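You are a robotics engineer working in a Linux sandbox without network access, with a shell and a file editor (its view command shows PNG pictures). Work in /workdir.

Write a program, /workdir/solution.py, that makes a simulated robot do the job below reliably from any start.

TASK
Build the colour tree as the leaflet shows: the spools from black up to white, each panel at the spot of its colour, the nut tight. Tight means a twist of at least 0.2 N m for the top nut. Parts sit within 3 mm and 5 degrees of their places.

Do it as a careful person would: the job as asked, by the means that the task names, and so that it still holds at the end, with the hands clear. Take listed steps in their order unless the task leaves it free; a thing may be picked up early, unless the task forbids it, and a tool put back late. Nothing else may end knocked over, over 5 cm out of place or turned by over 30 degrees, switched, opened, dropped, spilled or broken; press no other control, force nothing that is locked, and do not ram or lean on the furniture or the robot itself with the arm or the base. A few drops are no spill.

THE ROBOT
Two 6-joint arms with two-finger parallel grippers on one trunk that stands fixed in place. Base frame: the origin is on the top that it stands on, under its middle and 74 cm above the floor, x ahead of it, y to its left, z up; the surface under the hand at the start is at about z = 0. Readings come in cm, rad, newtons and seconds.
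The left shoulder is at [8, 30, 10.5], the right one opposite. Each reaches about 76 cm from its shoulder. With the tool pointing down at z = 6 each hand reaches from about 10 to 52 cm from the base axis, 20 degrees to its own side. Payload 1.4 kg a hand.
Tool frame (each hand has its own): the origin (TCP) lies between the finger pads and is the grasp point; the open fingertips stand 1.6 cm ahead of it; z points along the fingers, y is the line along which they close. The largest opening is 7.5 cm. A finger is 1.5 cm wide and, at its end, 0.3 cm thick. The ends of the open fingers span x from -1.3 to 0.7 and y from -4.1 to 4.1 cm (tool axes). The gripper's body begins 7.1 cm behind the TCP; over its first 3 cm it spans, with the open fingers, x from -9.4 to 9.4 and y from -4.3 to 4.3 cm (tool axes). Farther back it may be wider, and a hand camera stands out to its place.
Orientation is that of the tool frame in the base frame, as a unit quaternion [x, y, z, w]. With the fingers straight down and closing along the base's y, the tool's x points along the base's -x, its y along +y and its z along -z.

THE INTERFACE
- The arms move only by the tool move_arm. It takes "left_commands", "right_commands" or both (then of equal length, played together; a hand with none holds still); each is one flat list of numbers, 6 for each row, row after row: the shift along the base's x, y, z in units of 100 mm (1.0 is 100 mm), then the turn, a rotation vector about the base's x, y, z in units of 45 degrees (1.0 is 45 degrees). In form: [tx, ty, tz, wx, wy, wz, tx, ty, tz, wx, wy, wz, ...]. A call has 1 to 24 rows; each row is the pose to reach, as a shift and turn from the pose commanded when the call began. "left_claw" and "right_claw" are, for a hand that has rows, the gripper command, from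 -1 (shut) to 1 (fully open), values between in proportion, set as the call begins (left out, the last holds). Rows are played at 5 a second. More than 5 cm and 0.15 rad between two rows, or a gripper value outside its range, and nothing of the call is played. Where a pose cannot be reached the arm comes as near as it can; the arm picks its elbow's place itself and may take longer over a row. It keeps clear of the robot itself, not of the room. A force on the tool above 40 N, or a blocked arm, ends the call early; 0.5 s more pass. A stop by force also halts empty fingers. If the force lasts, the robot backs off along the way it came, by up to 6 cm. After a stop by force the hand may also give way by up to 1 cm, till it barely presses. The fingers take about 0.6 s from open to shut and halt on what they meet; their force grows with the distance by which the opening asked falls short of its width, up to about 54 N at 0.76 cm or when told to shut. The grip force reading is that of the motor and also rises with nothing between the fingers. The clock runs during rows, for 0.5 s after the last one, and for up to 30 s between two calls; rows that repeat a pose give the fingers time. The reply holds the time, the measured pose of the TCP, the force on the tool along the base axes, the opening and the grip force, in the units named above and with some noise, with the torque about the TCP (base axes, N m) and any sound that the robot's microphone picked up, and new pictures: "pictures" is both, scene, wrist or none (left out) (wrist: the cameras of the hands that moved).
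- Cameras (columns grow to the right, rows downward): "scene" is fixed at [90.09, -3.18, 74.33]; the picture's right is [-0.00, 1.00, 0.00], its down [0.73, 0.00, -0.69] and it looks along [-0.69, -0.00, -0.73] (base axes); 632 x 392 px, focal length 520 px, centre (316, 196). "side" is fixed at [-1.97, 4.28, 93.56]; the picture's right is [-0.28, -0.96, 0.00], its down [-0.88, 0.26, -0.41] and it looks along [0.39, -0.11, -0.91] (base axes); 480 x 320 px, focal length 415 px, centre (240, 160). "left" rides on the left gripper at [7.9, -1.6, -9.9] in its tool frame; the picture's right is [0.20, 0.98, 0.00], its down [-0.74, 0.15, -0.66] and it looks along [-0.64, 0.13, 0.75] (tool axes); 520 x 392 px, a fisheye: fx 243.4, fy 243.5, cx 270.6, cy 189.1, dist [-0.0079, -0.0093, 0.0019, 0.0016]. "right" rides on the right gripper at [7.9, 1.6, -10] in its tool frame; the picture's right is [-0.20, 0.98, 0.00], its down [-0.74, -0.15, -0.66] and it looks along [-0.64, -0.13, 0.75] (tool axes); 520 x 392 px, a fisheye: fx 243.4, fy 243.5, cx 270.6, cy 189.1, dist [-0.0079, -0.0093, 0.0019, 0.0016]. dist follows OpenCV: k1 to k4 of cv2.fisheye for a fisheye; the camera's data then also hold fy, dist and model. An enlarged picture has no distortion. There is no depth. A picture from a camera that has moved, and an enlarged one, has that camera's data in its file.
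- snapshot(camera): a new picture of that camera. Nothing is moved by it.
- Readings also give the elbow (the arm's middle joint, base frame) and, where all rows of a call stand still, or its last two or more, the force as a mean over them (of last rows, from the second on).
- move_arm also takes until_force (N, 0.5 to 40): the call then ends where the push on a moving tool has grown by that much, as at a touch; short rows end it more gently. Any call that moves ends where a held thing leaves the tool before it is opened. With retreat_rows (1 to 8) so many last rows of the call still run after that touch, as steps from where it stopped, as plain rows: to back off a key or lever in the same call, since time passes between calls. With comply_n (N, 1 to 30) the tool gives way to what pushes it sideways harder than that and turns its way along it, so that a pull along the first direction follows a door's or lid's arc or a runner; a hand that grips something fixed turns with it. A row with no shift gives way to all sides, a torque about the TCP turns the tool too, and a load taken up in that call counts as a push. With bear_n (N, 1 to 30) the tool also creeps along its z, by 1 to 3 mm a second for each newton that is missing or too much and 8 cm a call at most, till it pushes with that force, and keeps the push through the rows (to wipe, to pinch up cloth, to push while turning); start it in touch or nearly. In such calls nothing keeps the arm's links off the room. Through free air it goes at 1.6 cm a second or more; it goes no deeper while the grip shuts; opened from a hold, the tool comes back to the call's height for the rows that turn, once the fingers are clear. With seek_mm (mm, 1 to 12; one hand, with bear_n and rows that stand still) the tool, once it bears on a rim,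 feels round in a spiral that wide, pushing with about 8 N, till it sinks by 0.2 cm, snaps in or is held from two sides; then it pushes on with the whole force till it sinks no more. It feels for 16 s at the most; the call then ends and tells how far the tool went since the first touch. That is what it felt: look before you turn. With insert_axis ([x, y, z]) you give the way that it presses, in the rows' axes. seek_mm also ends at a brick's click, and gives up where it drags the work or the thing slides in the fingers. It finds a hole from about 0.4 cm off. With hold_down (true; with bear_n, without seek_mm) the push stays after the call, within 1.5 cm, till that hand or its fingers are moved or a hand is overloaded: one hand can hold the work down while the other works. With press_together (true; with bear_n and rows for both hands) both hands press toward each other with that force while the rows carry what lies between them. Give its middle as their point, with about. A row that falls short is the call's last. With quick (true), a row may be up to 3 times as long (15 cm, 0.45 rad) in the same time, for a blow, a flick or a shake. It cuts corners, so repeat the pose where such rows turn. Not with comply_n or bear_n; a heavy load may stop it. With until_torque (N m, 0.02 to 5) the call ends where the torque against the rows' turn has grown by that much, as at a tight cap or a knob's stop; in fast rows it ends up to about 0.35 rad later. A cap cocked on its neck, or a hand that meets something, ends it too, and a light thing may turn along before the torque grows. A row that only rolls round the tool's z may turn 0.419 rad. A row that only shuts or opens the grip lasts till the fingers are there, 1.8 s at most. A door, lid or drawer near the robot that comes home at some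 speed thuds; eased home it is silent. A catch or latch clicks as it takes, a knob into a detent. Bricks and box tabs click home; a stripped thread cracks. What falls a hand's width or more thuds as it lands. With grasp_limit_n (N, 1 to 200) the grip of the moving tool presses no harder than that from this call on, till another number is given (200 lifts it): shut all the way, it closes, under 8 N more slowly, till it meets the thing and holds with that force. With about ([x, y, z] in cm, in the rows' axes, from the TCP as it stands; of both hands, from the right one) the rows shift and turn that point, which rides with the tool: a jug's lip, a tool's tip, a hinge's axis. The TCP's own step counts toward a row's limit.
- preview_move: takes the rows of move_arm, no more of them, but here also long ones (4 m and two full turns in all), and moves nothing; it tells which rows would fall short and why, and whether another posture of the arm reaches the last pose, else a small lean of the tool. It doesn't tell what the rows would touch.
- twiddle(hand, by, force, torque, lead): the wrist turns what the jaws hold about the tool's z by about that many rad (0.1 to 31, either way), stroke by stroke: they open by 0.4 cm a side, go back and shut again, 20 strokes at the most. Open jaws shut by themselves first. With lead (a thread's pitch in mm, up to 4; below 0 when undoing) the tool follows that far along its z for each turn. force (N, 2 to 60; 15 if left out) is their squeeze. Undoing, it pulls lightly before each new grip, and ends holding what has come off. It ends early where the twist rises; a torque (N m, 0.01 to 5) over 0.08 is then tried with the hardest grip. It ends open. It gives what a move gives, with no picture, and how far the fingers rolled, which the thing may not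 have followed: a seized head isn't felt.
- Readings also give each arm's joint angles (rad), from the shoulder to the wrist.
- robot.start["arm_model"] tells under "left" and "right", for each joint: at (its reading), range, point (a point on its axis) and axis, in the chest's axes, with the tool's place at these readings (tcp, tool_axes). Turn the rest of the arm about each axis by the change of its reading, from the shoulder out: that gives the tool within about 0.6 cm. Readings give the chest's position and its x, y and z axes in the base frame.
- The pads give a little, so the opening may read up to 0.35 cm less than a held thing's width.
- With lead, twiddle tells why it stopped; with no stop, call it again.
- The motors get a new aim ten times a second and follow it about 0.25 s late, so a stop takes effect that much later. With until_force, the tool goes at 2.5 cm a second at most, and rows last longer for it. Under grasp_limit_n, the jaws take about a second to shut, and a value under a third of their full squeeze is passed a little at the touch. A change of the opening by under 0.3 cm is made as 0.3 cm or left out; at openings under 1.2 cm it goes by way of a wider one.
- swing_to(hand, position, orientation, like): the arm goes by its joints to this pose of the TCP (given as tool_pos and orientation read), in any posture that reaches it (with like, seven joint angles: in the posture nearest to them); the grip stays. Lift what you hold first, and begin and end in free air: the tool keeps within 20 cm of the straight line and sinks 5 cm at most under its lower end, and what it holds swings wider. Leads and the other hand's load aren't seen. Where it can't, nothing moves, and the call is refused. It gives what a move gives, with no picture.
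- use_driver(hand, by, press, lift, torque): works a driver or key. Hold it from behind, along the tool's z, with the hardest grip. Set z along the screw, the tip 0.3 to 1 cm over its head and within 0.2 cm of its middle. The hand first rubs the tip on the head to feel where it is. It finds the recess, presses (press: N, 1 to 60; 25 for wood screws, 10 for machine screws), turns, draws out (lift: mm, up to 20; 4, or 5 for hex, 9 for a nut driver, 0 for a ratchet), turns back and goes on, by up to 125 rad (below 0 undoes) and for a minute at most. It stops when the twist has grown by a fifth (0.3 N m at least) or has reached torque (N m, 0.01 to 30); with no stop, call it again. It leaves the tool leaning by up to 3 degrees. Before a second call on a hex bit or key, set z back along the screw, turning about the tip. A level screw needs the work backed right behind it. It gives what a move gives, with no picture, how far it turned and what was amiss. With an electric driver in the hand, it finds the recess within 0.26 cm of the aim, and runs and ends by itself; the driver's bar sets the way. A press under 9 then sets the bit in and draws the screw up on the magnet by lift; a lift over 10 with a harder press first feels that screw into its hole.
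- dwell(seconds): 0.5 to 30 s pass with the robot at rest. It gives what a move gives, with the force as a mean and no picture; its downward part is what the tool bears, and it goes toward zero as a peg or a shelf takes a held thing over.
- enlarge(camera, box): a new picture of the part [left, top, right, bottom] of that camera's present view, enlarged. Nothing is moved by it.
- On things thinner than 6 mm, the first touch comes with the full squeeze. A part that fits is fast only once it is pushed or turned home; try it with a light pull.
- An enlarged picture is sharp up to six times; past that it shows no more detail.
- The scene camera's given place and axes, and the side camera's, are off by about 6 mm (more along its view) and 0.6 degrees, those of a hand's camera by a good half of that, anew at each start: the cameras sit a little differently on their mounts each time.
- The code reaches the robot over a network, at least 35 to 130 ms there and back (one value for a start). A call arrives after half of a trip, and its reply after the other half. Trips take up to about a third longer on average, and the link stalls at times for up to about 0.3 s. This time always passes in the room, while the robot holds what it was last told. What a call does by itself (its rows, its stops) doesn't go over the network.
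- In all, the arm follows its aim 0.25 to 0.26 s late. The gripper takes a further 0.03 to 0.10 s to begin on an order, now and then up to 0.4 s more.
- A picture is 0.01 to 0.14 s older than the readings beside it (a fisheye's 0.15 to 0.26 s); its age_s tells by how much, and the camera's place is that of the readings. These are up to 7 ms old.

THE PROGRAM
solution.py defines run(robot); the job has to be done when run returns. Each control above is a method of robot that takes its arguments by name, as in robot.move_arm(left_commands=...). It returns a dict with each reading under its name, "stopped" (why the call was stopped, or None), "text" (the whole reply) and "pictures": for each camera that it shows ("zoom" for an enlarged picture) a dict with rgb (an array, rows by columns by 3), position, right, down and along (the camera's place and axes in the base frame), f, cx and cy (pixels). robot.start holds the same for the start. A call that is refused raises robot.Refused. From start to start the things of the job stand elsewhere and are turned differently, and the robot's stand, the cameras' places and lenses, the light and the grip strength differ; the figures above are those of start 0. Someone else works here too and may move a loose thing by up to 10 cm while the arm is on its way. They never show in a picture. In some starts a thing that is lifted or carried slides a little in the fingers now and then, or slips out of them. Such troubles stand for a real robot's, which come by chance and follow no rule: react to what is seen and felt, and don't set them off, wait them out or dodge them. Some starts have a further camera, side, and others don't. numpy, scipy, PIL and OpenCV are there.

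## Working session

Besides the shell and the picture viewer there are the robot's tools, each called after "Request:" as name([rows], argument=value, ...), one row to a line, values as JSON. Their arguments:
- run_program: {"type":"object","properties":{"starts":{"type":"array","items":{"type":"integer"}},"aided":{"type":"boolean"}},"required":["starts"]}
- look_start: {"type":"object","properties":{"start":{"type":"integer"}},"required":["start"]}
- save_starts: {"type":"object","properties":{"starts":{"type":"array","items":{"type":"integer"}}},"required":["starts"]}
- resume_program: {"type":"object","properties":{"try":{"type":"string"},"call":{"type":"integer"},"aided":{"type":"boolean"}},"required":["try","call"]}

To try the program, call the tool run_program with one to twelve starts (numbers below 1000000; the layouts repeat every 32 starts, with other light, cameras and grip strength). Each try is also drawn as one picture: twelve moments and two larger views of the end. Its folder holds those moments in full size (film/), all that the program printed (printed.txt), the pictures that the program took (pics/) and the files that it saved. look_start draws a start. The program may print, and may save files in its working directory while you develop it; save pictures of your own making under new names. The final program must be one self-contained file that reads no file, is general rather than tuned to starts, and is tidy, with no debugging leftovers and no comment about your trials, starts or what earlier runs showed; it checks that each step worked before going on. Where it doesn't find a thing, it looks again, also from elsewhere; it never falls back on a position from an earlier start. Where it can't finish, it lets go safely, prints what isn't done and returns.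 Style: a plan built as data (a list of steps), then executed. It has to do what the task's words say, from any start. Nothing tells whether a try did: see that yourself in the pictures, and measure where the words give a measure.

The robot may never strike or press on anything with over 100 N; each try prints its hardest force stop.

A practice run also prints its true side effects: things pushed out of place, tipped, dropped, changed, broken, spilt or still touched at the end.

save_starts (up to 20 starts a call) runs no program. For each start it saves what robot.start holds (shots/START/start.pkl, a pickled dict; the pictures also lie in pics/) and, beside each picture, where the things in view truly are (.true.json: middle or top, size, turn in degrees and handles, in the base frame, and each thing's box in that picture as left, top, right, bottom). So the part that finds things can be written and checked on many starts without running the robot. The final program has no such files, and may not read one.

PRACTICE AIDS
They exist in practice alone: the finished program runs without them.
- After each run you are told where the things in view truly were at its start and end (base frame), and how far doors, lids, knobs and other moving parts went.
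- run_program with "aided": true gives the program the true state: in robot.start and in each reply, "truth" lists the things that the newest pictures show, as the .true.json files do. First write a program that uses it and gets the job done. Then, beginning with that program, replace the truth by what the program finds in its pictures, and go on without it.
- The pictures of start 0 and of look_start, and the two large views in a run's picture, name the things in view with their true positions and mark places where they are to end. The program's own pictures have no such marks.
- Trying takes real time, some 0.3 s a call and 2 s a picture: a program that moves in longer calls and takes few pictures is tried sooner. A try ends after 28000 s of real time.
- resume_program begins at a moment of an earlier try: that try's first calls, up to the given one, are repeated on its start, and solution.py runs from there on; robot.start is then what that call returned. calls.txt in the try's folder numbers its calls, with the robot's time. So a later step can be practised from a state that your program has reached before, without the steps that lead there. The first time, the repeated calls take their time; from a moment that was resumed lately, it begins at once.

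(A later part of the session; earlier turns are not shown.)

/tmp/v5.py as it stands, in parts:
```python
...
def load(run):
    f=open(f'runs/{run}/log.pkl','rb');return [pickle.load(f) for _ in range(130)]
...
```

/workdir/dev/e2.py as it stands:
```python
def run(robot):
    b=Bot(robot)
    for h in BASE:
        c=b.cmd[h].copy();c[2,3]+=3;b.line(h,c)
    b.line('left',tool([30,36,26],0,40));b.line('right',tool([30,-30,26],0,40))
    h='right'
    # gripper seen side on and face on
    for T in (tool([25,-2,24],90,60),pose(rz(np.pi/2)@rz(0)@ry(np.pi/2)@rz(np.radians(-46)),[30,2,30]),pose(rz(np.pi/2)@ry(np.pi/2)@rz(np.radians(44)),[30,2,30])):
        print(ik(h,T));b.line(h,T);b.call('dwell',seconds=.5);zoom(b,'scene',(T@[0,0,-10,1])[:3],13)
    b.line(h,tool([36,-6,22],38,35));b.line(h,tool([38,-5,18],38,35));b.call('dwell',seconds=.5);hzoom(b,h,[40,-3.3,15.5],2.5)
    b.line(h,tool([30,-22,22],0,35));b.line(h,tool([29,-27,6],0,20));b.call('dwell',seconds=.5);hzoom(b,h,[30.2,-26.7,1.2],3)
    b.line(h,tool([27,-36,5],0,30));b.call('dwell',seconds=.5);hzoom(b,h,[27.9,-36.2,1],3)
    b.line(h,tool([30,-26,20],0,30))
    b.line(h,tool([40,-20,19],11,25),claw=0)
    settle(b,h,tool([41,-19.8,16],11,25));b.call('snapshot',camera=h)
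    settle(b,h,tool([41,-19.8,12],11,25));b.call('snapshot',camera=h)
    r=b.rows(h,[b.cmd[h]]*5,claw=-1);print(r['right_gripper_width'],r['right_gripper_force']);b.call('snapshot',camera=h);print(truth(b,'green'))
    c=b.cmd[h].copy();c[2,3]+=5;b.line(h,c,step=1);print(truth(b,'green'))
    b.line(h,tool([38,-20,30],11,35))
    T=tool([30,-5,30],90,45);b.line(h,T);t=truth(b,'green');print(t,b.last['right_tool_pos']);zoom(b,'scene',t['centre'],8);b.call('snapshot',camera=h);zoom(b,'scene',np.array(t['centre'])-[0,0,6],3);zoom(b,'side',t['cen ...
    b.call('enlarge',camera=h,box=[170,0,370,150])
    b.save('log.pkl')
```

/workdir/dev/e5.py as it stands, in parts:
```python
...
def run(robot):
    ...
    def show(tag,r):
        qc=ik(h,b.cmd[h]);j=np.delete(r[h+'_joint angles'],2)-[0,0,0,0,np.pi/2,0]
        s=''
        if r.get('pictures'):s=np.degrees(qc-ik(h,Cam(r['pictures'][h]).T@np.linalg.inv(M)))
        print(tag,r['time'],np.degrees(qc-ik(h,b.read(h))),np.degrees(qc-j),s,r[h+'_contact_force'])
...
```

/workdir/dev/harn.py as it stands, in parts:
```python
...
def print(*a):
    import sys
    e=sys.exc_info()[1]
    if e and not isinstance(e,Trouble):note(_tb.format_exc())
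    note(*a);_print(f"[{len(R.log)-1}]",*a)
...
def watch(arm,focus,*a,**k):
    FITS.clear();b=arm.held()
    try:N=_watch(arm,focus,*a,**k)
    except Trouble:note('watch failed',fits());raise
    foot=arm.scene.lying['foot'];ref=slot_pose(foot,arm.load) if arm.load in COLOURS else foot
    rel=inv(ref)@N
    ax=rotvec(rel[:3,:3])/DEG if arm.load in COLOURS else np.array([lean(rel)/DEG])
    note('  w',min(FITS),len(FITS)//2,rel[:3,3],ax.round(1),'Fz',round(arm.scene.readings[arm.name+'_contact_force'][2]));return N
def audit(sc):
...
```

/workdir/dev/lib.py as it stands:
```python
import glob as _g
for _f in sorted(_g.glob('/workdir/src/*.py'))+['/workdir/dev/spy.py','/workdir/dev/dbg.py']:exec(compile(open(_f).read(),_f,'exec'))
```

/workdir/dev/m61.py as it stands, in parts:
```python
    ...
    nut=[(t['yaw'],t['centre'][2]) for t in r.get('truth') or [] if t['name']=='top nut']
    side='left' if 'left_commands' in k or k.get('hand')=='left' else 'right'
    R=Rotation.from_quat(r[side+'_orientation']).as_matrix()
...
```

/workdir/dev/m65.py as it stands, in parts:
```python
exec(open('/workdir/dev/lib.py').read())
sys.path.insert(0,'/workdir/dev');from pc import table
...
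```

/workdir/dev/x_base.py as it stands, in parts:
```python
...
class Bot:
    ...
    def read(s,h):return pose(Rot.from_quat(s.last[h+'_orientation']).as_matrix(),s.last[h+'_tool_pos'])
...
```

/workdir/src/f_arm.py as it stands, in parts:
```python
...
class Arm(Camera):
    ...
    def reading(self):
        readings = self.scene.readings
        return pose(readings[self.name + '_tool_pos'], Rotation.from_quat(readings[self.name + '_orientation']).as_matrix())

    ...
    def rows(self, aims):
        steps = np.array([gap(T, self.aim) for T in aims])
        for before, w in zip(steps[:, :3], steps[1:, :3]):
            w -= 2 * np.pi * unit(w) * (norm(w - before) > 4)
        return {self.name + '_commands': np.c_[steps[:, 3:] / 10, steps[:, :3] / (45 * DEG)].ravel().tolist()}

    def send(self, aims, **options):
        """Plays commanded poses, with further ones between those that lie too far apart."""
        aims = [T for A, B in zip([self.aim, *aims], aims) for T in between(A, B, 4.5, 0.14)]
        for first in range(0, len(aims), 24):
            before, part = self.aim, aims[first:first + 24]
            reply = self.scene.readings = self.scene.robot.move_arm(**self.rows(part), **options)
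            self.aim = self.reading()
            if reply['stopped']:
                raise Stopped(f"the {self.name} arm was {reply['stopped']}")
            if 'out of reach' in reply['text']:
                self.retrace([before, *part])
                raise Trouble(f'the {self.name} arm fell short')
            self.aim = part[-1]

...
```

```bash
cd /workdir && awk '/> put the blue/,/> put the green/' runs/047_start346/notes.txt | cut -c1-220 | head -70; echo; awk '/> put the blue/,/> put the green/' runs/047_start26/notes.txt | cut -c1-220 | head -70; awk '/> see that the red/,0' runs/047_start26/notes.txt | cut -c1-220 | head -70
```

```text
[868] > put the blue panel in its slot
[876]  look l 0.81/252 [-0.3 -0.1  0.1] err[-0.1  -0.19 -0.03] tilt 0.6/0 yaw -0.2
[879]  look ss 0.80/157 [-0.   0.1  0.1] err[-0.13 -0.11  0.1 ] tilt 0.8/0 yaw -0.4
[881]  loc l 0.67/198 [-0.  -0.1 -0. ] err[-0.09 -0.2  -0.05] tilt 0.1/0 yaw -0.4
[887]  empty True 0.96/22 cant 0.3
[888]  look ss 0.87/149 [-0.   0.1  0.2] err[-0.06 -0.17  0.14] tilt 0.9/0 yaw -0.1
[890]  loc l 0.79/185 [ 0.  -0.   0.1] err[ 0.01 -0.27  0.08] tilt 0.7/0 yaw -0.4
[890]  slot hold left 50 [-0.23 11.95] merit 0.11 best 0.2
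[905]   w 0.50/686 3 [1.25 0.18 2.81] [ 0.5  0.1 -0.6] Fz 1
[922]   w 0.00/0 3 [0.1  0.12 1.8 ] [ 1.   0.4 -0.5] Fz 1
[924]   tap lag 0.21 Fz 0 [ 0.    0.   -0.41]
[932]   sway 0 true (3, np.float64(-0.33)) w 1.82 0.50/586 0.22/235 0.00/0
[942]  sits blue False 0.49/1066 0.52/885 0.61/363 0.76/182 [0.04 0.   0.03] [ 2.8 -0.1 -0.1]
[947]  sits blue False 0.49/1070 0.52/877 0.61/363 0.76/182 [0.04 0.   0.03] [ 2.8 -0.2 -0.1]
[952]  sits blue True 0.49/1066 0.52/877 0.61/363 0.76/182 [0.04 0.   0.03] [ 2.8 -0.1 -0.1]
[952] The blue panel is in its slot, but leans against one wall of it.
[952] > put the green panel in its slot

[841] > put the blue panel in its slot
[849]  look l 0.82/290 [-0.3  0.   0. ] err[ 0.23  0.07 -0.03] tilt 2.5/3 yaw -0.1
[852]  look ss 0.80/151 0.92/106 [ 0.2 -0.  -0.1] err[ 0.39 -0.02 -0.1 ] tilt 2.0/3 yaw 0.2
[854]  loc l 0.76/198 [ 0.  -0.3 -0. ] err[ 0.3  -0.17 -0.05] tilt 2.7/3 yaw 0.0
[859]  empty True 0.98/22 cant 0.2
[861]  look ss 0.81/148 0.88/86 [0.1 0.1 0. ] err[ 0.35 -0.05  0.09] tilt 0.6/0 yaw 0.1
[863]  loc l 0.79/179 [ 0.  0. -0.] err[ 0.32 -0.1   0.06] tilt 0.4/0 yaw -0.1
[863]  slot hold left 50 [-0.12 12.28] merit 0.17 best 0.19
[875]   w 0.51/565 2 [1.51 0.08 2.93] [ 0.5 -0.5 -0.5] Fz 1
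[887]   w 0.00/0 2 [0.31 0.13 2.13] [ 0.8 -0.1 -0.1] Fz 1
[898]   w 0.00/0 2 [0.03 0.15 1.79] [ 1.2 -0.1 -0.1] Fz 2
[900]   tap lag 0.48 Fz 11 [ 0.21  0.24 -0.05]
[913]   w 0.00/0 2 [-0.03  0.17  1.78] [ 0.6 -0.3  0.2] Fz 1
[918]   tap lag 0.38 Fz 11 [ 0.03  0.21 -0.07]
[931]   w 0.00/0 2 [-0.06 -0.15  1.89] [ 0.5 -0.1  0.1] Fz 0
[934]   tap lag 0.51 Fz 10 [ 0.09 -0.08 -0.03]
[942] watch failed 0.54/731 0.70/9
[942] Trouble with "put the blue panel in its slot": the cameras do not see it where it should be
[942] regain
[1027] survey foot [ 0.4 -0.1] 0.5 gre 0.2/-1 dis 0.1 nut 0.5 base [[-1.3, 0.1], [-0.9, -0.1]] t 1281
[1033]  look rss 0.82/294 0.84/139 0.89/133 [-0.3 -0.6  0.3] err[ 0.19 -0.08  0.06] tilt 10.9/11 yaw 0.1
[1037]  look ss 0.83/139 0.88/133 [0. 0. 0.] err[ 0.19 -0.07  0.06] tilt 10.9/11 yaw 0.1
[1039]  loc l 0.84/177 [-0.   0.1 -0.1] err[ 0.1   0.08 -0.01] tilt 10.9/11 yaw 0.0
[1039]  slot hold left 49 [ 0.4  11.98] merit 0.22 best 0.16
[1052]   w 0.52/562 1 [ 1.99 -0.19  2.28] [-0.2 -2.4 -0.5] Fz 0
[1052]   w 0.52/562 1 [ 1.99 -0.19  2.28] [-0.2 -2.4 -0.5] Fz 0
[1066]   w 0.00/0 2 [-0.3   0.06  1.64] [ 1.1  3.  -0. ] Fz 1
[1077]   w 0.00/0 2 [-0.18  0.02  1.88] [-0.5  0.8  0.5] Fz 1
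[1082]   tap lag 0.64 Fz 10 [ 0.03  0.07 -0.04]
[1095]   w 0.00/0 2 [0.05 0.21 1.89] [ 0.7  0.  -0.4] Fz 0
[1100]   tap lag 0.01 Fz 1 [ 0.04  0.1  -0.63]
[1106]   sway 0 true (3, np.float64(-0.33)) w 1.82 0.57/542 0.00/0
[1118]  sits blue False 0.65/1089 0.54/908 0.75/1260 0.73/453 0.61/168 0.62/100 [-0.03  0.03  0.02] [ 3.1 -0.3 -0.3]
[1125]  sits blue False 0.65/1087 0.55/902 0.75/1260 0.73/450 0.62/156 0.62/100 [-0.03  0.03  0.02] [ 3.1 -0.3 -0.2]
[1132]  sits blue True 0.65/1087 0.55/902 0.75/1260 0.73/450 0.63/156 0.62/100 [-0.03  0.03  0.01] [ 3.1 -0.3 -0.3]
[1132] The blue panel is in its slot, but leans against one wall of it.
[1132] > put the green panel in its slot
[1527] > see that the red panel still stands upright
[1535]  sits red True 0.65/963 0.53/814 0.59/1116 0.72/450 0.75/296 0.66/154 [-0.    0.01  0.02] [-0.1 -0.   0.4]
[1535] > see that the orange panel still stands upright
[1542]  sits orange True 0.72/1014 0.56/786 0.79/462 0.50/150 [-0.06  0.06  0.02] [0.3 0.1 0.7]
[1542] > see that the yellow panel still stands upright
[1549]  sits yellow False 0.70/900 0.59/819 0.81/432 0.64/154 [-0.06 -0.03  0.07] [-2.8  0.1  0.4]
[1555]  look l 0.74/298 [ 0.2  0.1 -0. ] err[0.42 0.01 0.18] tilt 2.2/3 yaw 0.9
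[1558]  look ss 0.81/140 [-0.1 -0.1  0. ] err[ 0.29 -0.09  0.21] tilt 2.3/3 yaw 0.8
[1560] locate failed yellow 0.70/16
[1560] Trouble with "see that the yellow panel still stands upright": it is not where it was
[1560] regain
[1643] survey foot [ 0.4 -0.1] 0.5 yel 0.3/0 base [[-1.2, 0.1], [-0.8, -0.1]] t 2171
[1649]  sits yellow False 0.66/1012 0.58/777 0.79/429 0.66/154 [-0.06 -0.03  0.07] [-2.8  0.1  0.3]
[1656]  look l 0.76/286 [ 0.2  0.2 -0. ] err[0.49 0.12 0.16] tilt 2.5/3 yaw 1.8
[1659]  look ss 0.80/139 [-0.1 -0.2 -0. ] err[ 0.35 -0.06  0.15] tilt 2.4/3 yaw 1.0
[1661] locate failed yellow 0.71/16
[1661] Trouble with "see that the yellow panel still stands upright": it is not where it was
[1661] regain
[1742] survey foot [ 0.4 -0.1] 0.5 yel 0.3/0 base [[-1.2, 0.0], [-0.7, -0.1]] t 2309
[1751]  sits yellow False 0.63/1030 0.60/840 0.68/1089 0.74/450 0.80/264 0.65/154 [-0.05 -0.01  0.05] [-2.7  0.   0.1]
[1758]  look l 0.74/302 [ 0.1  0.1 -0. ] err[ 0.36 -0.04  0.14] tilt 2.1/3 yaw 1.8
[1761]  look ss 0.80/140 [-0.1 -0.1  0.1] err[ 0.28 -0.12  0.25] tilt 2.3/3 yaw 1.1
[1763]  loc l 0.80/38 [-0.1 -0.  -0. ] err[ 0.3  -0.03  0.13] tilt 2.5/3 yaw 0.8
[1775]   sway 0.24 true (3, np.float64(0.41)) w 3.04 0.44/417 0.67/935 0.70/148 0.00/0
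[1784]   sway 0.25 true (3, np.float64(0.41)) w 3.02 0.45/409 0.67/935 0.68/140 0.00/0
[1793]   sway 0.23 true (3, np.float64(0.41)) w 3.02 0.44/407 0.67/931 0.70/138 0.00/0
[1802]   sway -0.36 true (2, np.float64(-0.12)) w 3.02 0.48/417 0.67/927 0.76/158 0.06/12
[1811]   sway -0.14 true (0, np.float64(0.1)) w 3.04 0.46/418 0.67/933 0.69/158 0.00/0
[1821]  sits yellow True 0.69/825 0.59/717 0.72/350 0.44/142 [-0.04  0.01  0.04] [ 0.5 -0.1  0. ]
[1821] > see that the green panel still stands upright
[1827]  sits green True 0.70/769 0.52/685 0.76/375 0.78/148 [-0.01  0.01  0.03] [ 0.3 -0.3  0.4]
[1827] > see that the blue panel still stands upright
[1835]  sits blue False 0.63/921 0.57/848 0.72/452 0.53/138 [-0.07  0.05  0.07] [ 3.3 -0.3 -0.2]
[1840]  sits blue False 0.65/932 0.57/850 0.75/453 0.52/138 [-0.06  0.04  0.07] [ 3.2 -0.4 -0.2]
[1845]  sits blue True 0.64/932 0.57/848 0.75/453 0.52/138 [-0.06  0.04  0.07] [ 3.2 -0.4 -0.2]
[1845] The blue panel is in its slot, but leans against one wall of it.
[1845] > see that the purple panel still stands upright
[1852]  sits purple True 0.67/1095 0.60/835 0.74/1133 0.75/408 0.80/192 0.44/130 [-0.03 -0.02  0.09] [-0.3 -0.1  0.2]
[1852] > clear the hands
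[1853] The colour tree is built.
[1853] cpu 291
```

```bash
cd /workdir && export OMP_NUM_THREADS=1 OPENBLAS_NUM_THREADS=1 && cat > /tmp/t2.py <<'E'
exec(open('/workdir/dev/lib.py').read())
L=load('047_start313')
for i in range(859,872):
    n,k,r=L[i]
    if n!='move_arm':continue
    side='left' if 'left_commands' in k else 'right'
    c=np.reshape(k[side+'_commands'],(-1,6))
    print(i,side,len(c),'last',c[-1],'pos',np.array(r[side+'_tool_pos']),'q',np.array(r[side+'_joint angles']),'elbow',r[side+'_elbow'],r['stopped'],'F',r[side+'_contact_force'])
    print('    ',r.get('text','')[:400].replace('\n',' | '))
print('right',L[863][2]['right_tool_pos'],L[863][2]['right_elbow'],L[863][2]['right_joint angles'])
E
python /tmp/t2.py
```

```text
860 right 24 last [-0.2   0.1  -2.19 -0.88 -2.02  0.32] pos [36.29  4.52 13.06] q [ 0.8   0.05  0.    2.09 -0.06  1.41 -0.12] elbow [8.41, -27.6, 36.91] None F [0.1, -0.1, 1.3]
     
861 left 24 last [ 1.95 -1.47  1.81 -0.31 -1.07 -0.4 ] pos [42.93 25.7  53.76] q [ 0.21 -0.27  0.    1.31  0.36  1.88  0.38] elbow [1.0, 31.1, 35.9] None F [-0.6, -0.4, -0.6]
     
862 left 24 last [-1.24 -1.19  0.58 -0.73 -0.29 -0.83] pos [16.7  26.34 76.43] q [ 0.89 -0.54  0.    1.12 -0.17  2.06  0.5 ] elbow [-1.3, 39.1, 33.09] None F [0.8, -0.8, 0.6]
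     
863 left 2 last [-0.17  0.13  0.1  -0.03 -0.05  0.  ] pos [14.56 27.93 77.7 ] q [ 0.69 -0.54  0.    1.04 -0.07  1.97  0.69] elbow [-3.0, 37.4, 33.11] None F [-0.2, -0.2, -0.4]
     
864 left 2 last [0. 0. 0. 0. 0. 0.] pos [14.75 27.55 77.56] q [ 0.72 -0.54  0.    1.05 -0.07  1.97  0.65] elbow [-2.7, 37.7, 33.11] None F [0.8, 0.8, 1.8]
     
865 right 4 last [-0.03 -0.01  0.23 -0.    0.02  0.  ] pos [36.3   4.58 15.25] q [ 0.81  0.03  0.    2.02  0.03  1.41 -0.12] elbow [7.89, -28.0, 36.91] None F [1.1, 0.4, -1.8]
     
866 left 24 last [-0.6   2.6  -0.93 -1.88 -1.56 -2.62] pos [ 7.75 52.33 70.19] q [ 1.71 -0.6   0.    1.25 -1.52  1.74  1.91] elbow [7.79, 42.8, 32.32] None F [1.7, 0.2, 1.1]
     
867 left 2 last [-0.09 -0.05  0.11  0.09  0.05  0.09] pos [ 6.79 52.38 70.65] q [ 1.66 -0.62  0.    1.27 -1.48  1.75  1.89] elbow [7.12, 43.31, 31.98] None F [-0.8, 0.0, -0.3]
     
868 left 2 last [0. 0. 0. 0. 0. 0.] pos [ 6.96 52.31 70.7 ] q [ 1.67 -0.62  0.    1.27 -1.48  1.75  1.87] elbow [7.31, 43.31, 32.01] None F [-1.0, 0.0, 0.7]
     
869 right 4 last [-0.    0.01  0.24  0.   -0.    0.  ] pos [36.34  4.59 17.73] q [ 0.8   0.01  0.    1.95  0.12  1.41 -0.12] elbow [7.6, -28.3, 36.89] None F [1.2, 0.7, -2.4]
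     
870 left 21 last [ 1.66 -1.15 -3.52 -2.3  -0.64 -0.8 ] pos [ 7.51 53.01 69.78] q [ 1.68 -0.62  0.    1.27 -1.52  1.75  1.93] elbow [7.5, 43.32, 32.01] None F [-0.9, 0.6, -1.0]
     
871 left 2 last [-0.07 -0.11  0.15  0.1   0.05  0.08] pos [ 7.16 52.48 70.62] q [ 1.67 -0.62  0.    1.26 -1.48  1.75  1.88] elbow [7.31, 43.3, 32.0] None F [0.8, 0.2, -1.8]
     
right [36.26, 4.47, 12.93] [8.4, -27.48, 36.89] [0.805, 0.052, 0.0, 2.094, -0.059, 1.41, -0.117]
```

View /workdir/runs/047_start313/film.png

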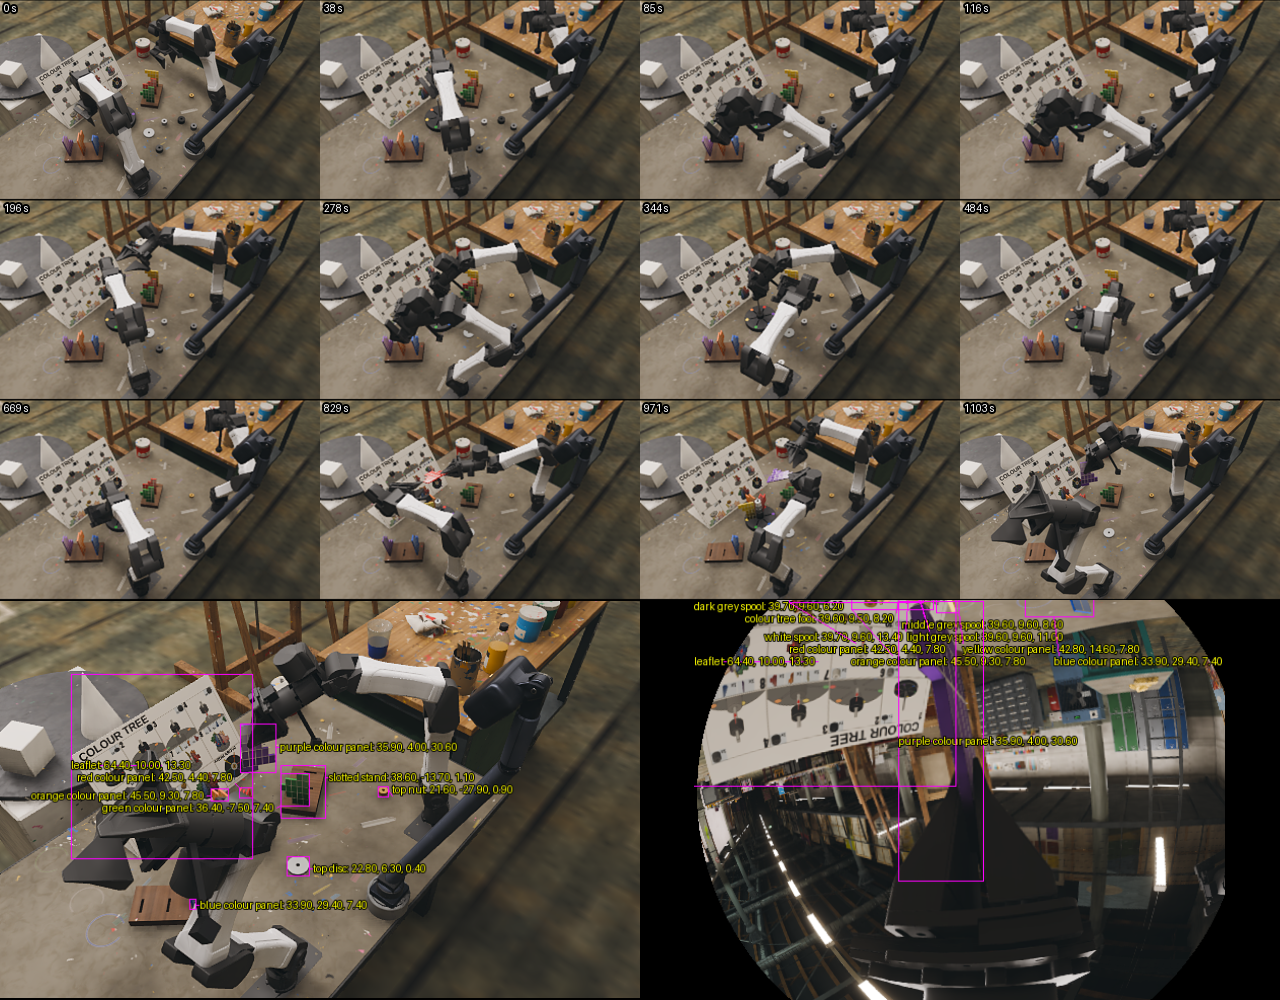

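```bash
cd /workdir && cat src/e_find.py; sed -n 1,40p runs/047_start314/notes.txt | grep -n "survey\|disc"
```

```text
# ---------------------------------------------------------------- searching the table
# Pictures are redrawn as seen from above, at the heights where a thing shows a feature.
# A template is a list of (feature, height, points, weight), tried at every place and turn.

GRID, HALF_TABLE, LEAST_WORTH = 0.4, 60, 0.72
PLACES = np.stack(np.meshgrid(np.arange(-4, 60, GRID), np.arange(-76, 76, GRID), indexing='ij'), -1)
# How much lighter and bluer than the table a part's top looks (logarithms), and the spread of each.
LOOK = {'black': (-0.58, 0.21, 0.2, 0.11), 'dark grey': (-0.23, 0.21, 0.15, 0.1), 'middle grey': (0.17, 0.21, 0.15, 0.1),
        'light grey': (0.45, 0.22, 0.17, 0.1), 'white': (0.68, 0.24, 0.2, 0.11), 'disc': (0.48, 0.24, 0.22, 0.11),
        'nut': (0.1, -0.6, 0.5, 0.3), 'foot': (-0.45, 0.25, 0.3, 0.2)}


class Survey:
    """A view with its bird's-eye pictures; what the robot's arms hide in it is left out."""

    def __init__(self, view, arms):
        self.view, self.levels = view, {}
        coarse = np.stack(np.meshgrid(*[np.arange(3, n, 6) for n in view.size]), -1)
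        covered = hidden(view.eye + 250 * view.ray(coarse.reshape(-1, 2)), view.eye, arms + FIXTURES)
        covered = cv2.dilate(np.uint8(covered.reshape(coarse.shape[:2])), np.ones((3, 3), np.uint8))
        self.covered = cv2.resize(covered, tuple(view.size), interpolation=cv2.INTER_NEAREST)
        seen = sum(self.weight(np.insert(PLACES, 2, z, axis=-1)) for z in (0, 8, 16)) > 0
        self.window = next(iter(find_objects(np.uint8(seen))), np.s_[:1, :1])
        rgb, weight = self.level(0.0)
        logs = np.log(rgb + np.float32(5))
        usual = np.median(logs[weight > 0], axis=0) if weight.any() else 0
        step = logs - usual
        plain = np.float32((weight > 0) & (np.ptp(step, axis=-1) < 0.1) & (np.abs(step[..., 1]) < 0.5))[..., None]
        self.table = np.float32(usual + cv2.blur(step * plain, (31, 31)) / (cv2.blur(plain, (31, 31))[..., None] + 0.02))

    def weight(self, points):
        """How much this view counts at each of the points: more where it is sharp and steep."""
        view = self.view
        uv, way = view.pixel(points), view.eye - points
        distance = norm(way, axis=-1)
        seen = view.holds(uv) & (way @ view.T[:3, 2] < 0) & (sample(self.covered, uv) == 0)
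        return seen * (view.f[0] / distance / 6).clip(0, 1) * (way[..., 2] / distance * 2.5 - 0.5).clip(0, 1)

    def level(self, z):
        """The picture drawn at this height, with its weights, within the window of the table that it covers."""
        if z not in self.levels:
            points = np.insert(PLACES[self.window], 2, z, axis=-1)
            self.levels[z] = np.uint8(self.view.colour(self.view.pixel(points))), np.uint8(255 * self.weight(points))
        rgb, weight = self.levels[z]
        return rgb, weight / np.float32(255)

    def shade(self, z):
        """How much lighter and how much bluer than the table each place is."""
        step = np.log(self.level(z)[0] + np.float32(5)) - self.table
        return step.mean(-1), step[..., 2] - step[..., 0]

    def feature(self, name, z):
        """How much each place looks like a kind of part, or like a colour (name, least strength)."""
        if name not in LOOK:
            return (likeness(self.level(z)[0], name[0]) / name[1] * 2.5 - 2).clip(0, 1)
        (light, blue), (light_is, blue_is, light_by, blue_by) = self.shade(z), LOOK[name]
        return np.exp(-0.5 * (((light - light_is) / light_by) ** 2 + ((blue - blue_is) / blue_by) ** 2))


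def circles(*radii, centre=(0, 0)):
    a = np.arange(40) * np.pi / 20
    return np.concatenate([np.c_[np.cos(a), np.sin(a)] * r + centre for r in radii])


def round_template(name):
    r, z = RADIUS[name], 1.2 if name == 'nut' else HEIGHT[name]
    return [(name, z, circles(*np.linspace(0.75, r - 0.3, 4)), 1.3), (name, z, circles(r + 0.6, r + 1.1), -1.3),
            (name, z, circles(0.1), -0.3)]


def sideways_template(name):
    r, z = RADIUS[name], round(1.7 * RADIUS[name], 1)
    return [(name, z, circles(0.3, 0.7), 0.7), (name, z, circles(r + 0.7, r + 1.2), -0.7)]


def foot_template():
    template = [('foot', FOOT_H, circles(3, 4, 5), 0.3), ('foot', FOOT_H, circles(9.5), -0.3)]
    for k, colour in enumerate(COLOURS):
        spot = (rz(k * np.pi / 3) @ X * SPOT_AT)[:2]
        template += [((colour, 0.22), FOOT_H, circles(0.2, 0.45, centre=spot), 0.15),
                     ((colour, 0.22), FOOT_H, circles(1.5, centre=spot), -0.15)]
    return template


def standing_template(colour):
    def strip(x0, x1, y=0.0):
        return np.linspace((x0, y), (x1, y), 30) - (TAB_W / 2, 0)
    tint = colour, TINT[colour][2]
    template = [(tint, 15.5, strip(0, 4), -0.1)]
    for row, cells in enumerate(CELLS[colour]):
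        z, end = round(STAND_FLOOR + TAB_H + (row + 0.5) * CELL_H, 1), cells * CELL_W
        template += [(tint, z, strip(0.2, end - 0.2), 0.08 * cells),
                     (tint, z, np.r_[strip(-1.6, -0.4), strip(end + 0.4, end + 1.6)], -0.16),
                     (tint, z, np.r_[strip(0, end, -1.5), strip(0, end, 1.5)], -0.04 * cells)]
    return template


def flat_template(colour, T):
    points = np.array(list(itertools.product(*[np.arange(-11, 11, 0.3)] * 2, [THICK / 2])))
    outside = clearance(points[:, None], 0, moved(SHAPE[colour], T))
    tint = colour, TINT[colour][2]
    return [(tint, 0.8, points[outside < 0, :2], 1.2), (tint, 0.8, points[abs(outside - 0.9) < 0.5, :2], -1.2)]


def sweep(surveys, template, turns=1, count=6):
    """The best few places and turns of a template on the table, as (score, pose)."""
    maps = {}
    for name, z in {part[:2] for part in template}:
        total, weights = np.zeros((2, *PLACES.shape[:2]), np.float32)
        for survey in surveys:
            weight = survey.level(z)[1]
            total[survey.window] += survey.feature(name, z) * weight
            weights[survey.window] += weight
        maps[name, z] = total / (weights + 0.2)
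    half = int(max(norm(part[2], axis=1).max() for part in template) / GRID) + 2
    scores = np.zeros((turns,) + PLACES.shape[:2], np.float32)
    for k, (key, image) in itertools.product(range(turns), maps.items()):
        kernel = np.zeros((2 * half + 1,) * 2, np.float32)
        for _, _, points, weight in (part for part in template if part[:2] == key):
            cells = np.rint(points @ rz(2 * np.pi * k / turns)[:2, :2].T / GRID).astype(int) + half
            np.add.at(kernel, tuple(cells.T), weight / len(points))
        scores[k] += cv2.filter2D(image, -1, kernel, borderType=cv2.BORDER_CONSTANT)
    best = np.argwhere((scores >= maximum_filter(scores, (turns // 4 + 1, 11, 11), mode='wrap')) & (scores > 0.1))
    best = best[np.argsort(-scores[tuple(best.T)])[:count]]
    return [(scores[k, i, j], pose((*PLACES[i, j], 0), rz(2 * np.pi * k / turns))) for k, i, j in best]


def examine(surveys, name, T, blockers):
    """Fits a part near T to the pictures that show that place best."""
    middle = at(T, middle_of(name))

    @functools.cache
    def clarity(survey):
        sharpness = min(survey.view.f[0] / norm(survey.view.eye - middle), 20)
        weight = survey.weight(middle[None])[0]
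        return weight and weight * sharpness * (1 - hidden(corners(name, T), survey.view.eye, blockers).mean())

    cov, met, count = resting_doubt(name, T, 0.6), 0, 20
    for survey in sorted(filter(clarity, surveys), key=clarity)[:-6:-1]:
        blur = doubt(T, 0.35, 0.5 * DEG, survey.view.eye)
        T, cov, found = refine([survey.view], model_of(name), T, cov, blur, blockers, 1)
        met, count = met + found.support * found.count, count + found.count
    return Fit(T, cov, met, count)


def best_of(fits):
    return max(fits, key=lambda f: (f.support - 0.4) * f.count)


def propped(name, T, solids):
    """The pose T, tipped and raised as the part would come to rest on the low ones among the solids."""
    balls, middle = load_balls(name), at(T, middle_of(name))
    poses = np.array([swung(T, rz(a * DEG) @ X * tip * DEG, middle) for a in range(0, 360, 15) for tip in range(0, 40, 3)])
    points = at(poses, balls[:, :3])
    lifts = (floor_under(points, solids) + balls[:, 3] - points[..., 2]).max(1)
    return shifted(poses[lifts.argmin()], lifts.min() * Z)


def ways_to_rest(name, fallen):
    """Templates, each with the poses in which a part looks like it. One that has fallen may lie any way up."""
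    if name in COLOURS:
        faces = [grounded(name, rx(side * np.pi / 2)) for side in (-1, 1) if fallen]
        return [(standing_template(name), [pose(STAND_FLOOR * Z)]), *((flat_template(name, T), [T]) for T in faces)]
    tilts, headings = RESTS[name] if fallen else (0,), range(0, 360 if name == 'nut' else 180, 30)
    ends = [grounded(name, ry(tilt * DEG)) for tilt in tilts if tilt % 180 == 0]
    sides = [grounded(name, rz(a * DEG) @ ry(tilt * DEG)) for tilt in tilts if tilt % 180 for a in headings]
    return [(round_template(name), ends), *[(sideways_template(name), sides)] * bool(sides)]


def candidates(surveys, name, blockers, fallen):
    """Poses in which a part may be, each with its worth. A turned part that has fallen may also lie on a stand."""
    floors = (0, STAND_TOP) if fallen and name in RADIUS else (0,)
    turns, count = (48, 4) if name in COLOURS else (1, 10 if fallen or name == 'nut' else 6)
    for floor, (template, rests) in itertools.product(floors, ways_to_rest(name, fallen)):
        raised = [(feature, round(z + floor, 1), *rest) for feature, z, *rest in template]
        for score, T in sweep(surveys, raised, turns, count):
            if name in RADIUS:
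                T = shifted(T, floor_under(T[:3, 3], blockers) * Z)
                if abs(T[2, 3] - floor) > 1 or clearance(at(T, [0.7 * Z]), 0, blockers + FIXTURES) < 0.5:
                    continue
            guesses = [T @ rest for rest in rests]
            if name in COLOURS and not standing(guesses[0]):
                guesses.append(propped(name, guesses[0], blockers))
            found = best_of(examine(surveys, name, guess, blockers) for guess in guesses)
            if name in COLOURS or found.support > 0.36:
                yield found.support + 0.5 * score, found.T


def find_panel(surveys, colour, blockers, fallen):
    return max([(0.55, None), *candidates(surveys, colour, blockers, colour in fallen)], key=lambda pair: pair[0])[1]


def candidates_on_tree(surveys, name, rests, foot, blockers):
    """Poses in which a turned part may have fallen onto the tree, where its shade does not stand out."""
    ledges = [(FOOT_H, 3.2), (FOOT_H, 6), *((SEAT[name], r) for r in dict(disc=(3.4, 4.8), nut=(1.9,)).get(name, ()))]
    for z, r in ledges:
        for a in np.linspace(0, 2 * np.pi, int(1.6 * r + 6), endpoint=False):
            found = best_of(examine(surveys, name, foot @ pose(rz(a) @ X * r + z * Z) @ rest, blockers) for rest in rests)
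            if found.support > 0.4:
                found = examine(surveys, name, found.T, blockers)
                yield found.support + 0.2, found.T
20:[149] survey foot [ 0.3 -0.2] 0.5 red 0.2/-0 ora 0.4/-0 yel 0.5/0 gre 0.1/-0 blu 0.5/-0 pur 0.5/-1 bla 0.3 dar 0.4 mid 0.3 lig 0.3 whi 0.4 dis MISSING nut 0.4 base [[-1.0, 0.1], [-0.8, -0.1]] t 280
```

```bash
cd /workdir && cat src/d_vision.py; cat dev/surv.py
```

```text
# ---------------------------------------------------------------- pictures

class View:
    """A picture with its camera. `fix` takes the camera's given pose to the believed one."""

    def __init__(self, picture, fix=np.eye(4)):
        self.rgb = np.array(picture['rgb'], np.uint8)
        u, _, v = np.linalg.svd(np.c_[picture['right'], picture['down'], picture['along']])
        self.given = pose(picture['position'], u @ v)
        self.T = fix @ self.given
        self.f = np.array([picture['f'], picture.get('fy', picture['f'])], float)
        self.c = np.array([picture['cx'], picture['cy']]) - 0.5
        self.bend = np.r_[picture['dist'][::-1], 1] if picture.get('model') == 'fisheye' else None
        self.size = np.array(self.rgb.shape[1::-1])

    @property
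    def eye(self):
        return self.T[:3, 3]

    def pixel(self, points):
        P = (np.asarray(points, float) - self.eye) @ self.T[:3, :3]
        if self.bend is None:
            return P[..., :2] / np.maximum(P[..., 2:], 1e-3) * self.f + self.c
        r = norm(P[..., :2], axis=-1, keepdims=True) + 1e-9
        a = np.arctan2(r, P[..., 2:])
        return P[..., :2] / r * a * np.polyval(self.bend, a * a) * self.f + self.c

    def ray(self, pixels):
        m = (np.asarray(pixels, float) - self.c) / self.f
        if self.bend is None:
            return unit(np.concatenate([m, np.ones_like(m[..., :1])], -1)) @ self.T[:3, :3].T
        a = d = norm(m, axis=-1, keepdims=True) + 1e-9
        for _ in range(4):
            a = d / np.polyval(self.bend, a * a)
        return np.concatenate([m / d * np.sin(a), np.cos(a)], -1) @ self.T[:3, :3].T

    def holds(self, pixels, margin=2):
        inside = ((pixels > margin) & (pixels < self.size - 1 - margin)).all(-1)
        if self.bend is not None:
            inside &= norm(pixels - self.size / 2, axis=-1) < 0.485 * self.size[0]
        return inside

    def colour(self, pixels, blur=0.7):
        return sample(blurred(self, blur), pixels)


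@functools.lru_cache(8)
def blurred(view, blur):
    return cv2.GaussianBlur(np.float32(view.rgb), (0, 0), blur)


def sample(image, pixels):
    uv = np.asarray(pixels, np.float32)
    got = cv2.remap(image, uv.reshape(-1, uv.shape[-2], 2), None, cv2.INTER_LINEAR, borderMode=cv2.BORDER_REPLICATE)
    return got.reshape(uv.shape[:-1] + got.shape[2:])


def brightness(rgb):
    return np.log(rgb.mean(-1) + 10)


def likeness(rgb, colour):
    """How much of the colour there is in each pixel, from 0 to 1."""
    hsv = cv2.cvtColor(np.float32(rgb).reshape(-1, 1, 3), cv2.COLOR_RGB2HSV).reshape(rgb.shape)
    hue, width, _ = TINT[colour]
    off = np.square(((hsv[..., 0] - hue + 180) % 360 - 180) / width)
    return hsv[..., 1] * hsv[..., 2] / (hsv[..., 2] + 12) * np.exp(-0.5 * np.square(off.clip(0, 9)))


def contrast(kind, inner, outer):
    """How well two colours suit the two sides of an edge of this kind; about 1 is good."""
    if kind in COLOURS:
        tint = likeness(inner, kind) / min(0.2, 0.6 * TINT[kind][2])
        gain = tint - likeness(outer, kind) / min(0.2, 0.6 * TINT[kind][2])
        return np.maximum(gain, contrast('any', inner, outer).clip(0, 1) * tint.clip(0, 1) * (0.7 + gain).clip(0, 0.7))
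    if kind == 'any':
        step = np.log(inner + 10) - np.log(outer + 10)
        return np.hypot(step.mean(-1), 2 * (step[..., 0] - step[..., 2])) / 0.2
    step = brightness(inner) - brightness(outer)
    return dict(spot=step / 0.4, light=step / 0.12, dark=-step / 0.2)[kind]


# ---------------------------------------------------------------- edge models
# An edge is (kind, points, tangents, outward directions), in the frame of its thing.

def line_edge(kind, a, b, outward, step=0.4):
    a, b = np.array(a, float), np.array(b, float)
    n = max(2, int(round(norm(b - a) / step)))
    P = a + (b - a) * ((np.arange(n) + 0.75) / (n + 0.5))[:, None]
    return kind, P, np.tile(unit(b - a), (n, 1)), np.tile(np.array(outward, float), (n, 1))


def ring_edge(kind, centre, radius, n, keep=None):
    a = (np.arange(n) + 0.5) * 2 * np.pi / n
    out = np.c_[np.cos(a), np.sin(a), np.zeros(n)]
    P = np.array(centre, float) + radius * out
    use = np.ones(n, bool) if keep is None else keep(P, out)
    return kind, P[use], np.cross(Z, out)[use], out[use]


def flank_edges(eye, radius, z0, z1, step=0.3):
    """The two outlines of an upright cylinder round the z axis."""
    half = np.arccos(min(1, radius / norm(eye[:2])))
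    outs = [rz(heading(eye) + side * half) @ X for side in (-1, 1)]
    return [line_edge('any', o * radius + z0 * Z, o * radius + z1 * Z, o, step) for o in outs]


def slot_edges(middle, R, width):
    u, v = R[:, :2].T
    along, across = u * SLOT_L / 2, v * width / 2
    return [edge for s in (-1, 1) for edge in (
        line_edge('dark', middle - along + s * across, middle + along + s * across, s * v),
        line_edge('dark', middle + s * along - across / 2, middle + s * along + across / 2, s * u))]


def foot_edges(eye, filled):
    """The foot with its spots, its open slots and its rod."""
    edges = [ring_edge('any', FOOT_H * Z, FOOT_R - 0.08, 60, lambda P, o: ((eye - P) * o).sum(1) < -4),
             ring_edge('dark', 0.1 * Z, FOOT_R, 40, lambda P, o: ((eye - P) * o).sum(1) > 2),
             ring_edge('any', ROD_TOP * Z, 0.3, 12),
             *flank_edges(eye, ROD_R, FOOT_H + 0.3, ROD_TOP - 1.4, 0.4),
             *flank_edges(eye, ROD_R - 0.03, ROD_TOP - 1.3, ROD_TOP - 0.3, 0.2)]
    for k, colour in enumerate(COLOURS):
        R = rz(k * np.pi / 3)
        edges.append(ring_edge('spot', R @ (SPOT_AT, 0, FOOT_H + 0.02), SPOT_R, 16))
        edges += [] if colour in filled else slot_edges(R @ (SLOT_AT, 0, FOOT_H), R, SLOT_W)
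    return edges


def panel_edges(colour, eye):
    """The outline of a panel as seen from eye, and the pale lines between its cells."""
    near = np.sign(eye[1]) * THICK / 2 * Y
    face_seen = abs(eye[1]) > THICK / 2
    corners = np.insert(panel_outline(colour), 1, 0, axis=1)
    sides = list(zip(corners, np.roll(corners, -1, 0)))
    normals = [np.cross(Y, unit(b - a)) for a, b in sides]
    seen = [(eye - a) @ n > 0 for (a, _), n in zip(sides, normals)]
    edges = []
    for i, ((a, b), n) in enumerate(zip(sides, normals)):
        if seen[i]:
            edges.append(line_edge(colour, a - near, b - near, -unit(near) + n))
        if seen[i] != face_seen:
            inset = near - n * BORDER * (face_seen and min(a[2], b[2]) > 0)
            edges.append(line_edge(colour, a + inset, b + inset, unit(near) + n))
        if seen[i] != seen[i - 1]:
            edges.append(line_edge(colour, a - 0.8 * near, a + 0.8 * near, n + normals[i - 1], 0.13))
    if face_seen:
        cells, x0 = CELLS[colour], -TAB_W / 2
        for row in range(1, 5):
            a = np.array([x0, 0, TAB_H + row * CELL_H]) + near
            edges.append(line_edge('line', a + 0.2 * X, a + (min(cells[row - 1:row + 1]) * CELL_W - 0.2) * X, Z, 0.6))
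        if abs(unit(eye - 7 * Z)[1]) > 0.3:
            for row, col in itertools.product(range(5), range(1, 5)):
                if col < cells[row]:
                    a = np.array([x0 + col * CELL_W, 0, TAB_H + row * CELL_H]) + near
                    edges.append(line_edge('line', a + 0.3 * Z, a + (CELL_H - 0.3) * Z, X, 0.9))
    return edges


def round_edges(name, eye):
    """The rims of a turned part that face the eye, and its flanks."""
    profile = np.array(PROFILE[name])
    normals = np.diff(profile, axis=0)[:, ::-1] * [1, -1]
    edges = [edge for (r, z0), (r1, z1) in zip(profile, profile[1:]) if r == r1
             for edge in flank_edges(eye, r, z0, z1, min(0.3, (z1 - z0) / 4))]
    for k, (r, z) in enumerate(profile):
        def seen(P, out):
            way = unit(eye - P)
            return (np.c_[(way * out).sum(1), way[:, 2]] @ unit(normals[max(k - 1, 0):k + 1]).T > 0.03).any(1)
        edges.append(ring_edge('any', z * Z, r, int(12 * r) + 10, seen))
    return edges


def model_of(name):
    """A thing's edges as seen from an eye in its frame, with the solids that hide its own far side."""
    if name == 'empty slot':
        return lambda eye: (slot_edges(1.6 * Z, np.eye(3), 0.62), [])
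    if name in COLOURS:
        return lambda eye: (panel_edges(name, eye), SHAPE[name])
    return lambda eye: (round_edges(name, eye), SHAPE[name] if name == 'nut' else [])


def tree_model(parts):
    """The foot with the parts that are on it, given by their poses in the foot's frame."""
    solids = SHAPE['foot'] + [solid for name, T in parts.items() for solid in moved(SHAPE[name], T)]
    shown = [name for name in COLOURS if name in parts] + [name for name in RADIUS if name in parts][-1:]

    def model(eye):
        edges = foot_edges(eye, parts)
        for name in shown:
            T = parts[name]
            edges += [(kind, at(T, P), D @ T[:3, :3].T, O @ T[:3, :3].T)
                      for kind, P, D, O in model_of(name)(at(inv(T), eye))[0]]
        return edges, solids
    return model


# ---------------------------------------------------------------- fitting models to pictures

class Samples:
    """The visible edge points of a model in one view, with how a nudge moves them."""

    def __init__(self, view, model, T, blockers):
        edges, own = model(at(inv(T), view.eye))
        kinds = np.concatenate([[e[0]] * len(e[1]) for e in edges])
        P, D, O = (np.concatenate([e[k] for e in edges]) for k in (1, 2, 3))
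        P, D, O = at(T, P), D @ T[:3, :3].T, O @ T[:3, :3].T
        uv = view.pixel(P)
        use = view.holds(uv, 4) & ((P - view.eye) @ view.T[:3, 2] > 1)
        use &= np.arange(len(P)) % np.ceil(0.5 / (norm(np.cross(D, unit(P - view.eye)), axis=1) + 0.05)) == 0
        use &= ~hidden(P, view.eye, moved(own, T) + list(blockers))
        P, D, O, self.uv, self.kinds = P[use], D[use], O[use], uv[use], kinds[use]
        slope = np.stack([view.pixel(P + 0.01 * e) - self.uv for e in np.eye(3)], -1) / 0.01
        self.along = unit(np.einsum('nij,nj->ni', slope, D))
        across = self.along[:, ::-1] * [1, -1]
        scale = np.einsum('ni,nij,nj->n', across, slope, O)
        self.out = across * np.where(scale < 0, -1, 1)[:, None]
        self.half_line = (across * (scale * BORDER * (self.kinds == 'line'))[:, None])[:, None]
        self.J2 = np.concatenate([np.cross((P - T[:3, 3])[:, None], slope), slope], -1)
        self.J = np.einsum('ni,nij->nj', self.out, self.J2)
        self.view = view

    def response(self, uv, width, blur=0.7):
        """How well the picture suits each edge if it lay at uv (points, trials, 2)."""
        step = self.out[:, None] * width + self.half_line
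        inner, outer = self.view.colour(uv - step, blur), self.view.colour(uv + step, blur)
        got = np.zeros(uv.shape[:2], np.float32)
        for kind in set(self.kinds):
            k = self.kinds == kind
            if kind == 'line':
                middle = self.view.colour(uv[k], blur)
                got[k] = (np.log(middle.min(-1) + 10) - np.log(np.maximum(inner[k], outer[k]).min(-1) + 10)) / 0.15
            else:
                got[k] = contrast(kind, inner[k], outer[k])
        return got.clip(0, 1)

    def candidates(self, reach, count=3):
        """The best few edges along each point's normal: offsets in pixels, and weights."""
        s = np.arange(-reach - 1, reach + 1.1, 0.5)
        uv = self.uv[:, None] + self.out[:, None] * s[:, None]
        rgb, across = (sum(self.view.colour(middle + self.along[:, None] * k) for k in (-1.2, 0, 1.2)) / 3
                       for middle in (uv + self.half_line, uv - self.half_line))
        slope = norm(np.roll(rgb, -1, 1) - np.roll(rgb, 1, 1), axis=-1)
        slope = np.where((self.kinds == 'line')[:, None], np.minimum(rgb, across).min(-1), slope)
        a, b, c = slope[:, 1:-3], slope[:, 2:-2], slope[:, 3:-1]
        near_best = cv2.dilate(slope, np.ones((1, 9), np.uint8))[:, 2:-2]
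        uv = uv[:, 2:-2]
        weight = self.response(uv, 2.0) * ((b >= a) & (b > c)) * self.view.holds(uv) * (b / (near_best + 1e-6)) ** 2
        offset = s[2:-2] + 0.25 * (a - c) / np.minimum(a - 2 * b + c, -1e-6)
        best = np.argsort(-weight * (1 - 0.2 * np.abs(s[2:-2]) / reach), 1)[:, :count]
        return np.take_along_axis(offset, best, 1), np.take_along_axis(weight, best, 1)


class Fit:
    """A pose found in pictures: `support` is the share of its visible edges that were met."""

    def __init__(self, T, cov, met=0.0, count=0, score=-np.inf):
        self.T, self.cov, self.count, self.score = T, cov, count, score
        self.support = met / max(count, 1)
        self.good = self.support > 0.4 and count > 25


def rough_poses(view, model, T, cov, blockers, count):
    """Slides the model over the picture and returns the poses at its best few places."""
    s = Samples(view, model, T, blockers)
    if len(s.uv) < 8:
        return []
    J = s.J2.mean(0)
    spread = J @ cov @ J.T
    reach = np.minimum(3 * np.sqrt(np.diag(spread)), 160)
    if reach.max() < 5:
        return []
    step = max(1.5, np.sqrt(reach.prod()) / 24)
    grid = np.stack(np.meshgrid(*[np.arange(-r, r + step, step) for r in reach]), -1)
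    nudges = grid.reshape(-1, 2) @ (cov @ J.T @ np.linalg.inv(spread)).T
    uv = s.uv[:, None] + np.einsum('nij,kj->nki', s.J2, nudges)
    score = (s.response(uv, max(2.0, step), round(0.5 * step, 1)) * view.holds(uv)).sum(0).reshape(grid.shape[:2])
    peaks = np.flatnonzero(score >= cv2.dilate(score, np.ones((5, 5), np.uint8)))
    return [nudged(T, nudges[k]) for k in peaks[np.argsort(-score.ravel()[peaks])][:count]]


def polish(views, model, T, prior, cov, blockers, reaches):
    """Pulls the model onto the edges near it, from many slightly different beginnings."""
    info = np.linalg.inv(cov)
    rng = np.random.default_rng(0)
    for reach in reaches:
        found = [s for s in (Samples(v, model, T, blockers) for v in views) if len(s.uv)]
        if sum(len(s.uv) for s in found) < 8:
            return Fit(prior, cov)
        J = np.concatenate([s.J for s in found])
        offset, weight = map(np.concatenate, zip(*[s.candidates(reach) for s in found]))
        home = gap(prior, T)
        wide = np.linalg.cholesky(np.linalg.inv(info + J.T @ J / len(J) * (5 / reach) ** 2))
        d = rng.standard_normal((24 if reach > 4 else 1, 6)) @ wide.T
        d[0] = 0
        for sigma in np.geomspace(max(1.0, reach / 3), 0.7, 8):
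            miss = offset - (d @ J.T)[..., None]
            w = weight * np.exp(-0.5 * (miss / sigma) ** 2)
            w = w / (w.sum(-1, keepdims=True) + 0.3) * 0.3 / sigma ** 2
            H = (J.T * w.sum(-1)[:, None]) @ J + info
            d = np.linalg.solve(H, ((w * offset).sum(-1) @ J + info @ home)[..., None])[..., 0]
        met = (weight * np.exp(-0.5 * (offset - (d @ J.T)[..., None]) ** 2)).max(-1).sum(-1)
        score = met - np.einsum('ki,ij,kj->k', d - home, info, d - home)
        k = score.argmax()
        T = nudged(T, d[k])
    return Fit(T, np.linalg.inv(H[k]), met[k], len(J), score[k])


def fit(views, model, prior, cov, blockers=(), tries=3):
    """The pose near `prior` at which a model suits the views best. The widest view comes first."""
    yaw = np.sqrt(cov[2, 2])
    guesses = [nudged(prior, k * cov[2] / yaw) for k in ((0, -1, 1, -2, 2) if yaw > 5 * DEG else (0,))]
    starts = [T for guess in guesses for T in [guess, *rough_poses(views[0], model, guess, cov, blockers, tries)]]
    best = max((polish(views[:1], model, T, prior, cov, blockers, (9, 4)) for T in starts), key=lambda f: f.score)
    return polish(views, model, best.T, prior, cov, blockers, (8, 4, 3) if len(views) > 1 else (3,))


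def learned(cov, slopes, prior, found, nudge):
    """What a fit, begun with the doubt `prior`, tells of unknowns that nudge its thing by `slopes`."""
    gain = cov @ slopes.T @ np.linalg.inv(prior)
    return gain @ nudge, cov - gain @ (prior - found.cov) @ gain.T


def refine(views, model, T, cov, blur, blockers, tries=3):
    """Betters a pose T and its doubt by views whose own errors blur it. Also gives the fit."""
    found = fit(views, model, T, cov + blur, blockers, tries)
    if found.good:
        step, cov = learned(cov, np.eye(6), cov + blur, found, gap(found.T, T))
        T = nudged(T, step)
    return T, cov, found


def agree(sightings, model, T, cov, blockers):
    """Betters a pose by several cameras' (views, blur), beginning with the one that sees most of it.
    If one of them then disagrees, the others get to begin. Gives a Fit with the support of them all."""
    sightings = sorted(sightings, key=lambda s: -sum(len(Samples(view, model, T, blockers).uv) for view in s[0]))
    results = [Fit(T, cov)]
    for first in range(len(sightings)):
        best, fits = (T, cov), []
        for views, blur in sightings[first:] + sightings[:first]:
            *best, found = refine(views, model, *best, blur, blockers)
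            fits.append(found)
        results.append(Fit(*best, sum(f.support * f.count for f in fits), sum(f.count for f in fits)))
        if all(f.good or f.count < 80 for f in fits):
            break
    return max(results, key=lambda f: f.support * f.count)
# where the surveys of an unlogged run begin: whole pictures of the scene/side cameras
import sys;sys.path.insert(0,'/workdir/dev');from pc import table
for run in sys.argv[1:]:
    t=table(run);print(run,[(k,round(s),f.split('_')[-1][:-4]) for k,(s,f) in t.items() if 'scene' in f or 'side' in f])
```

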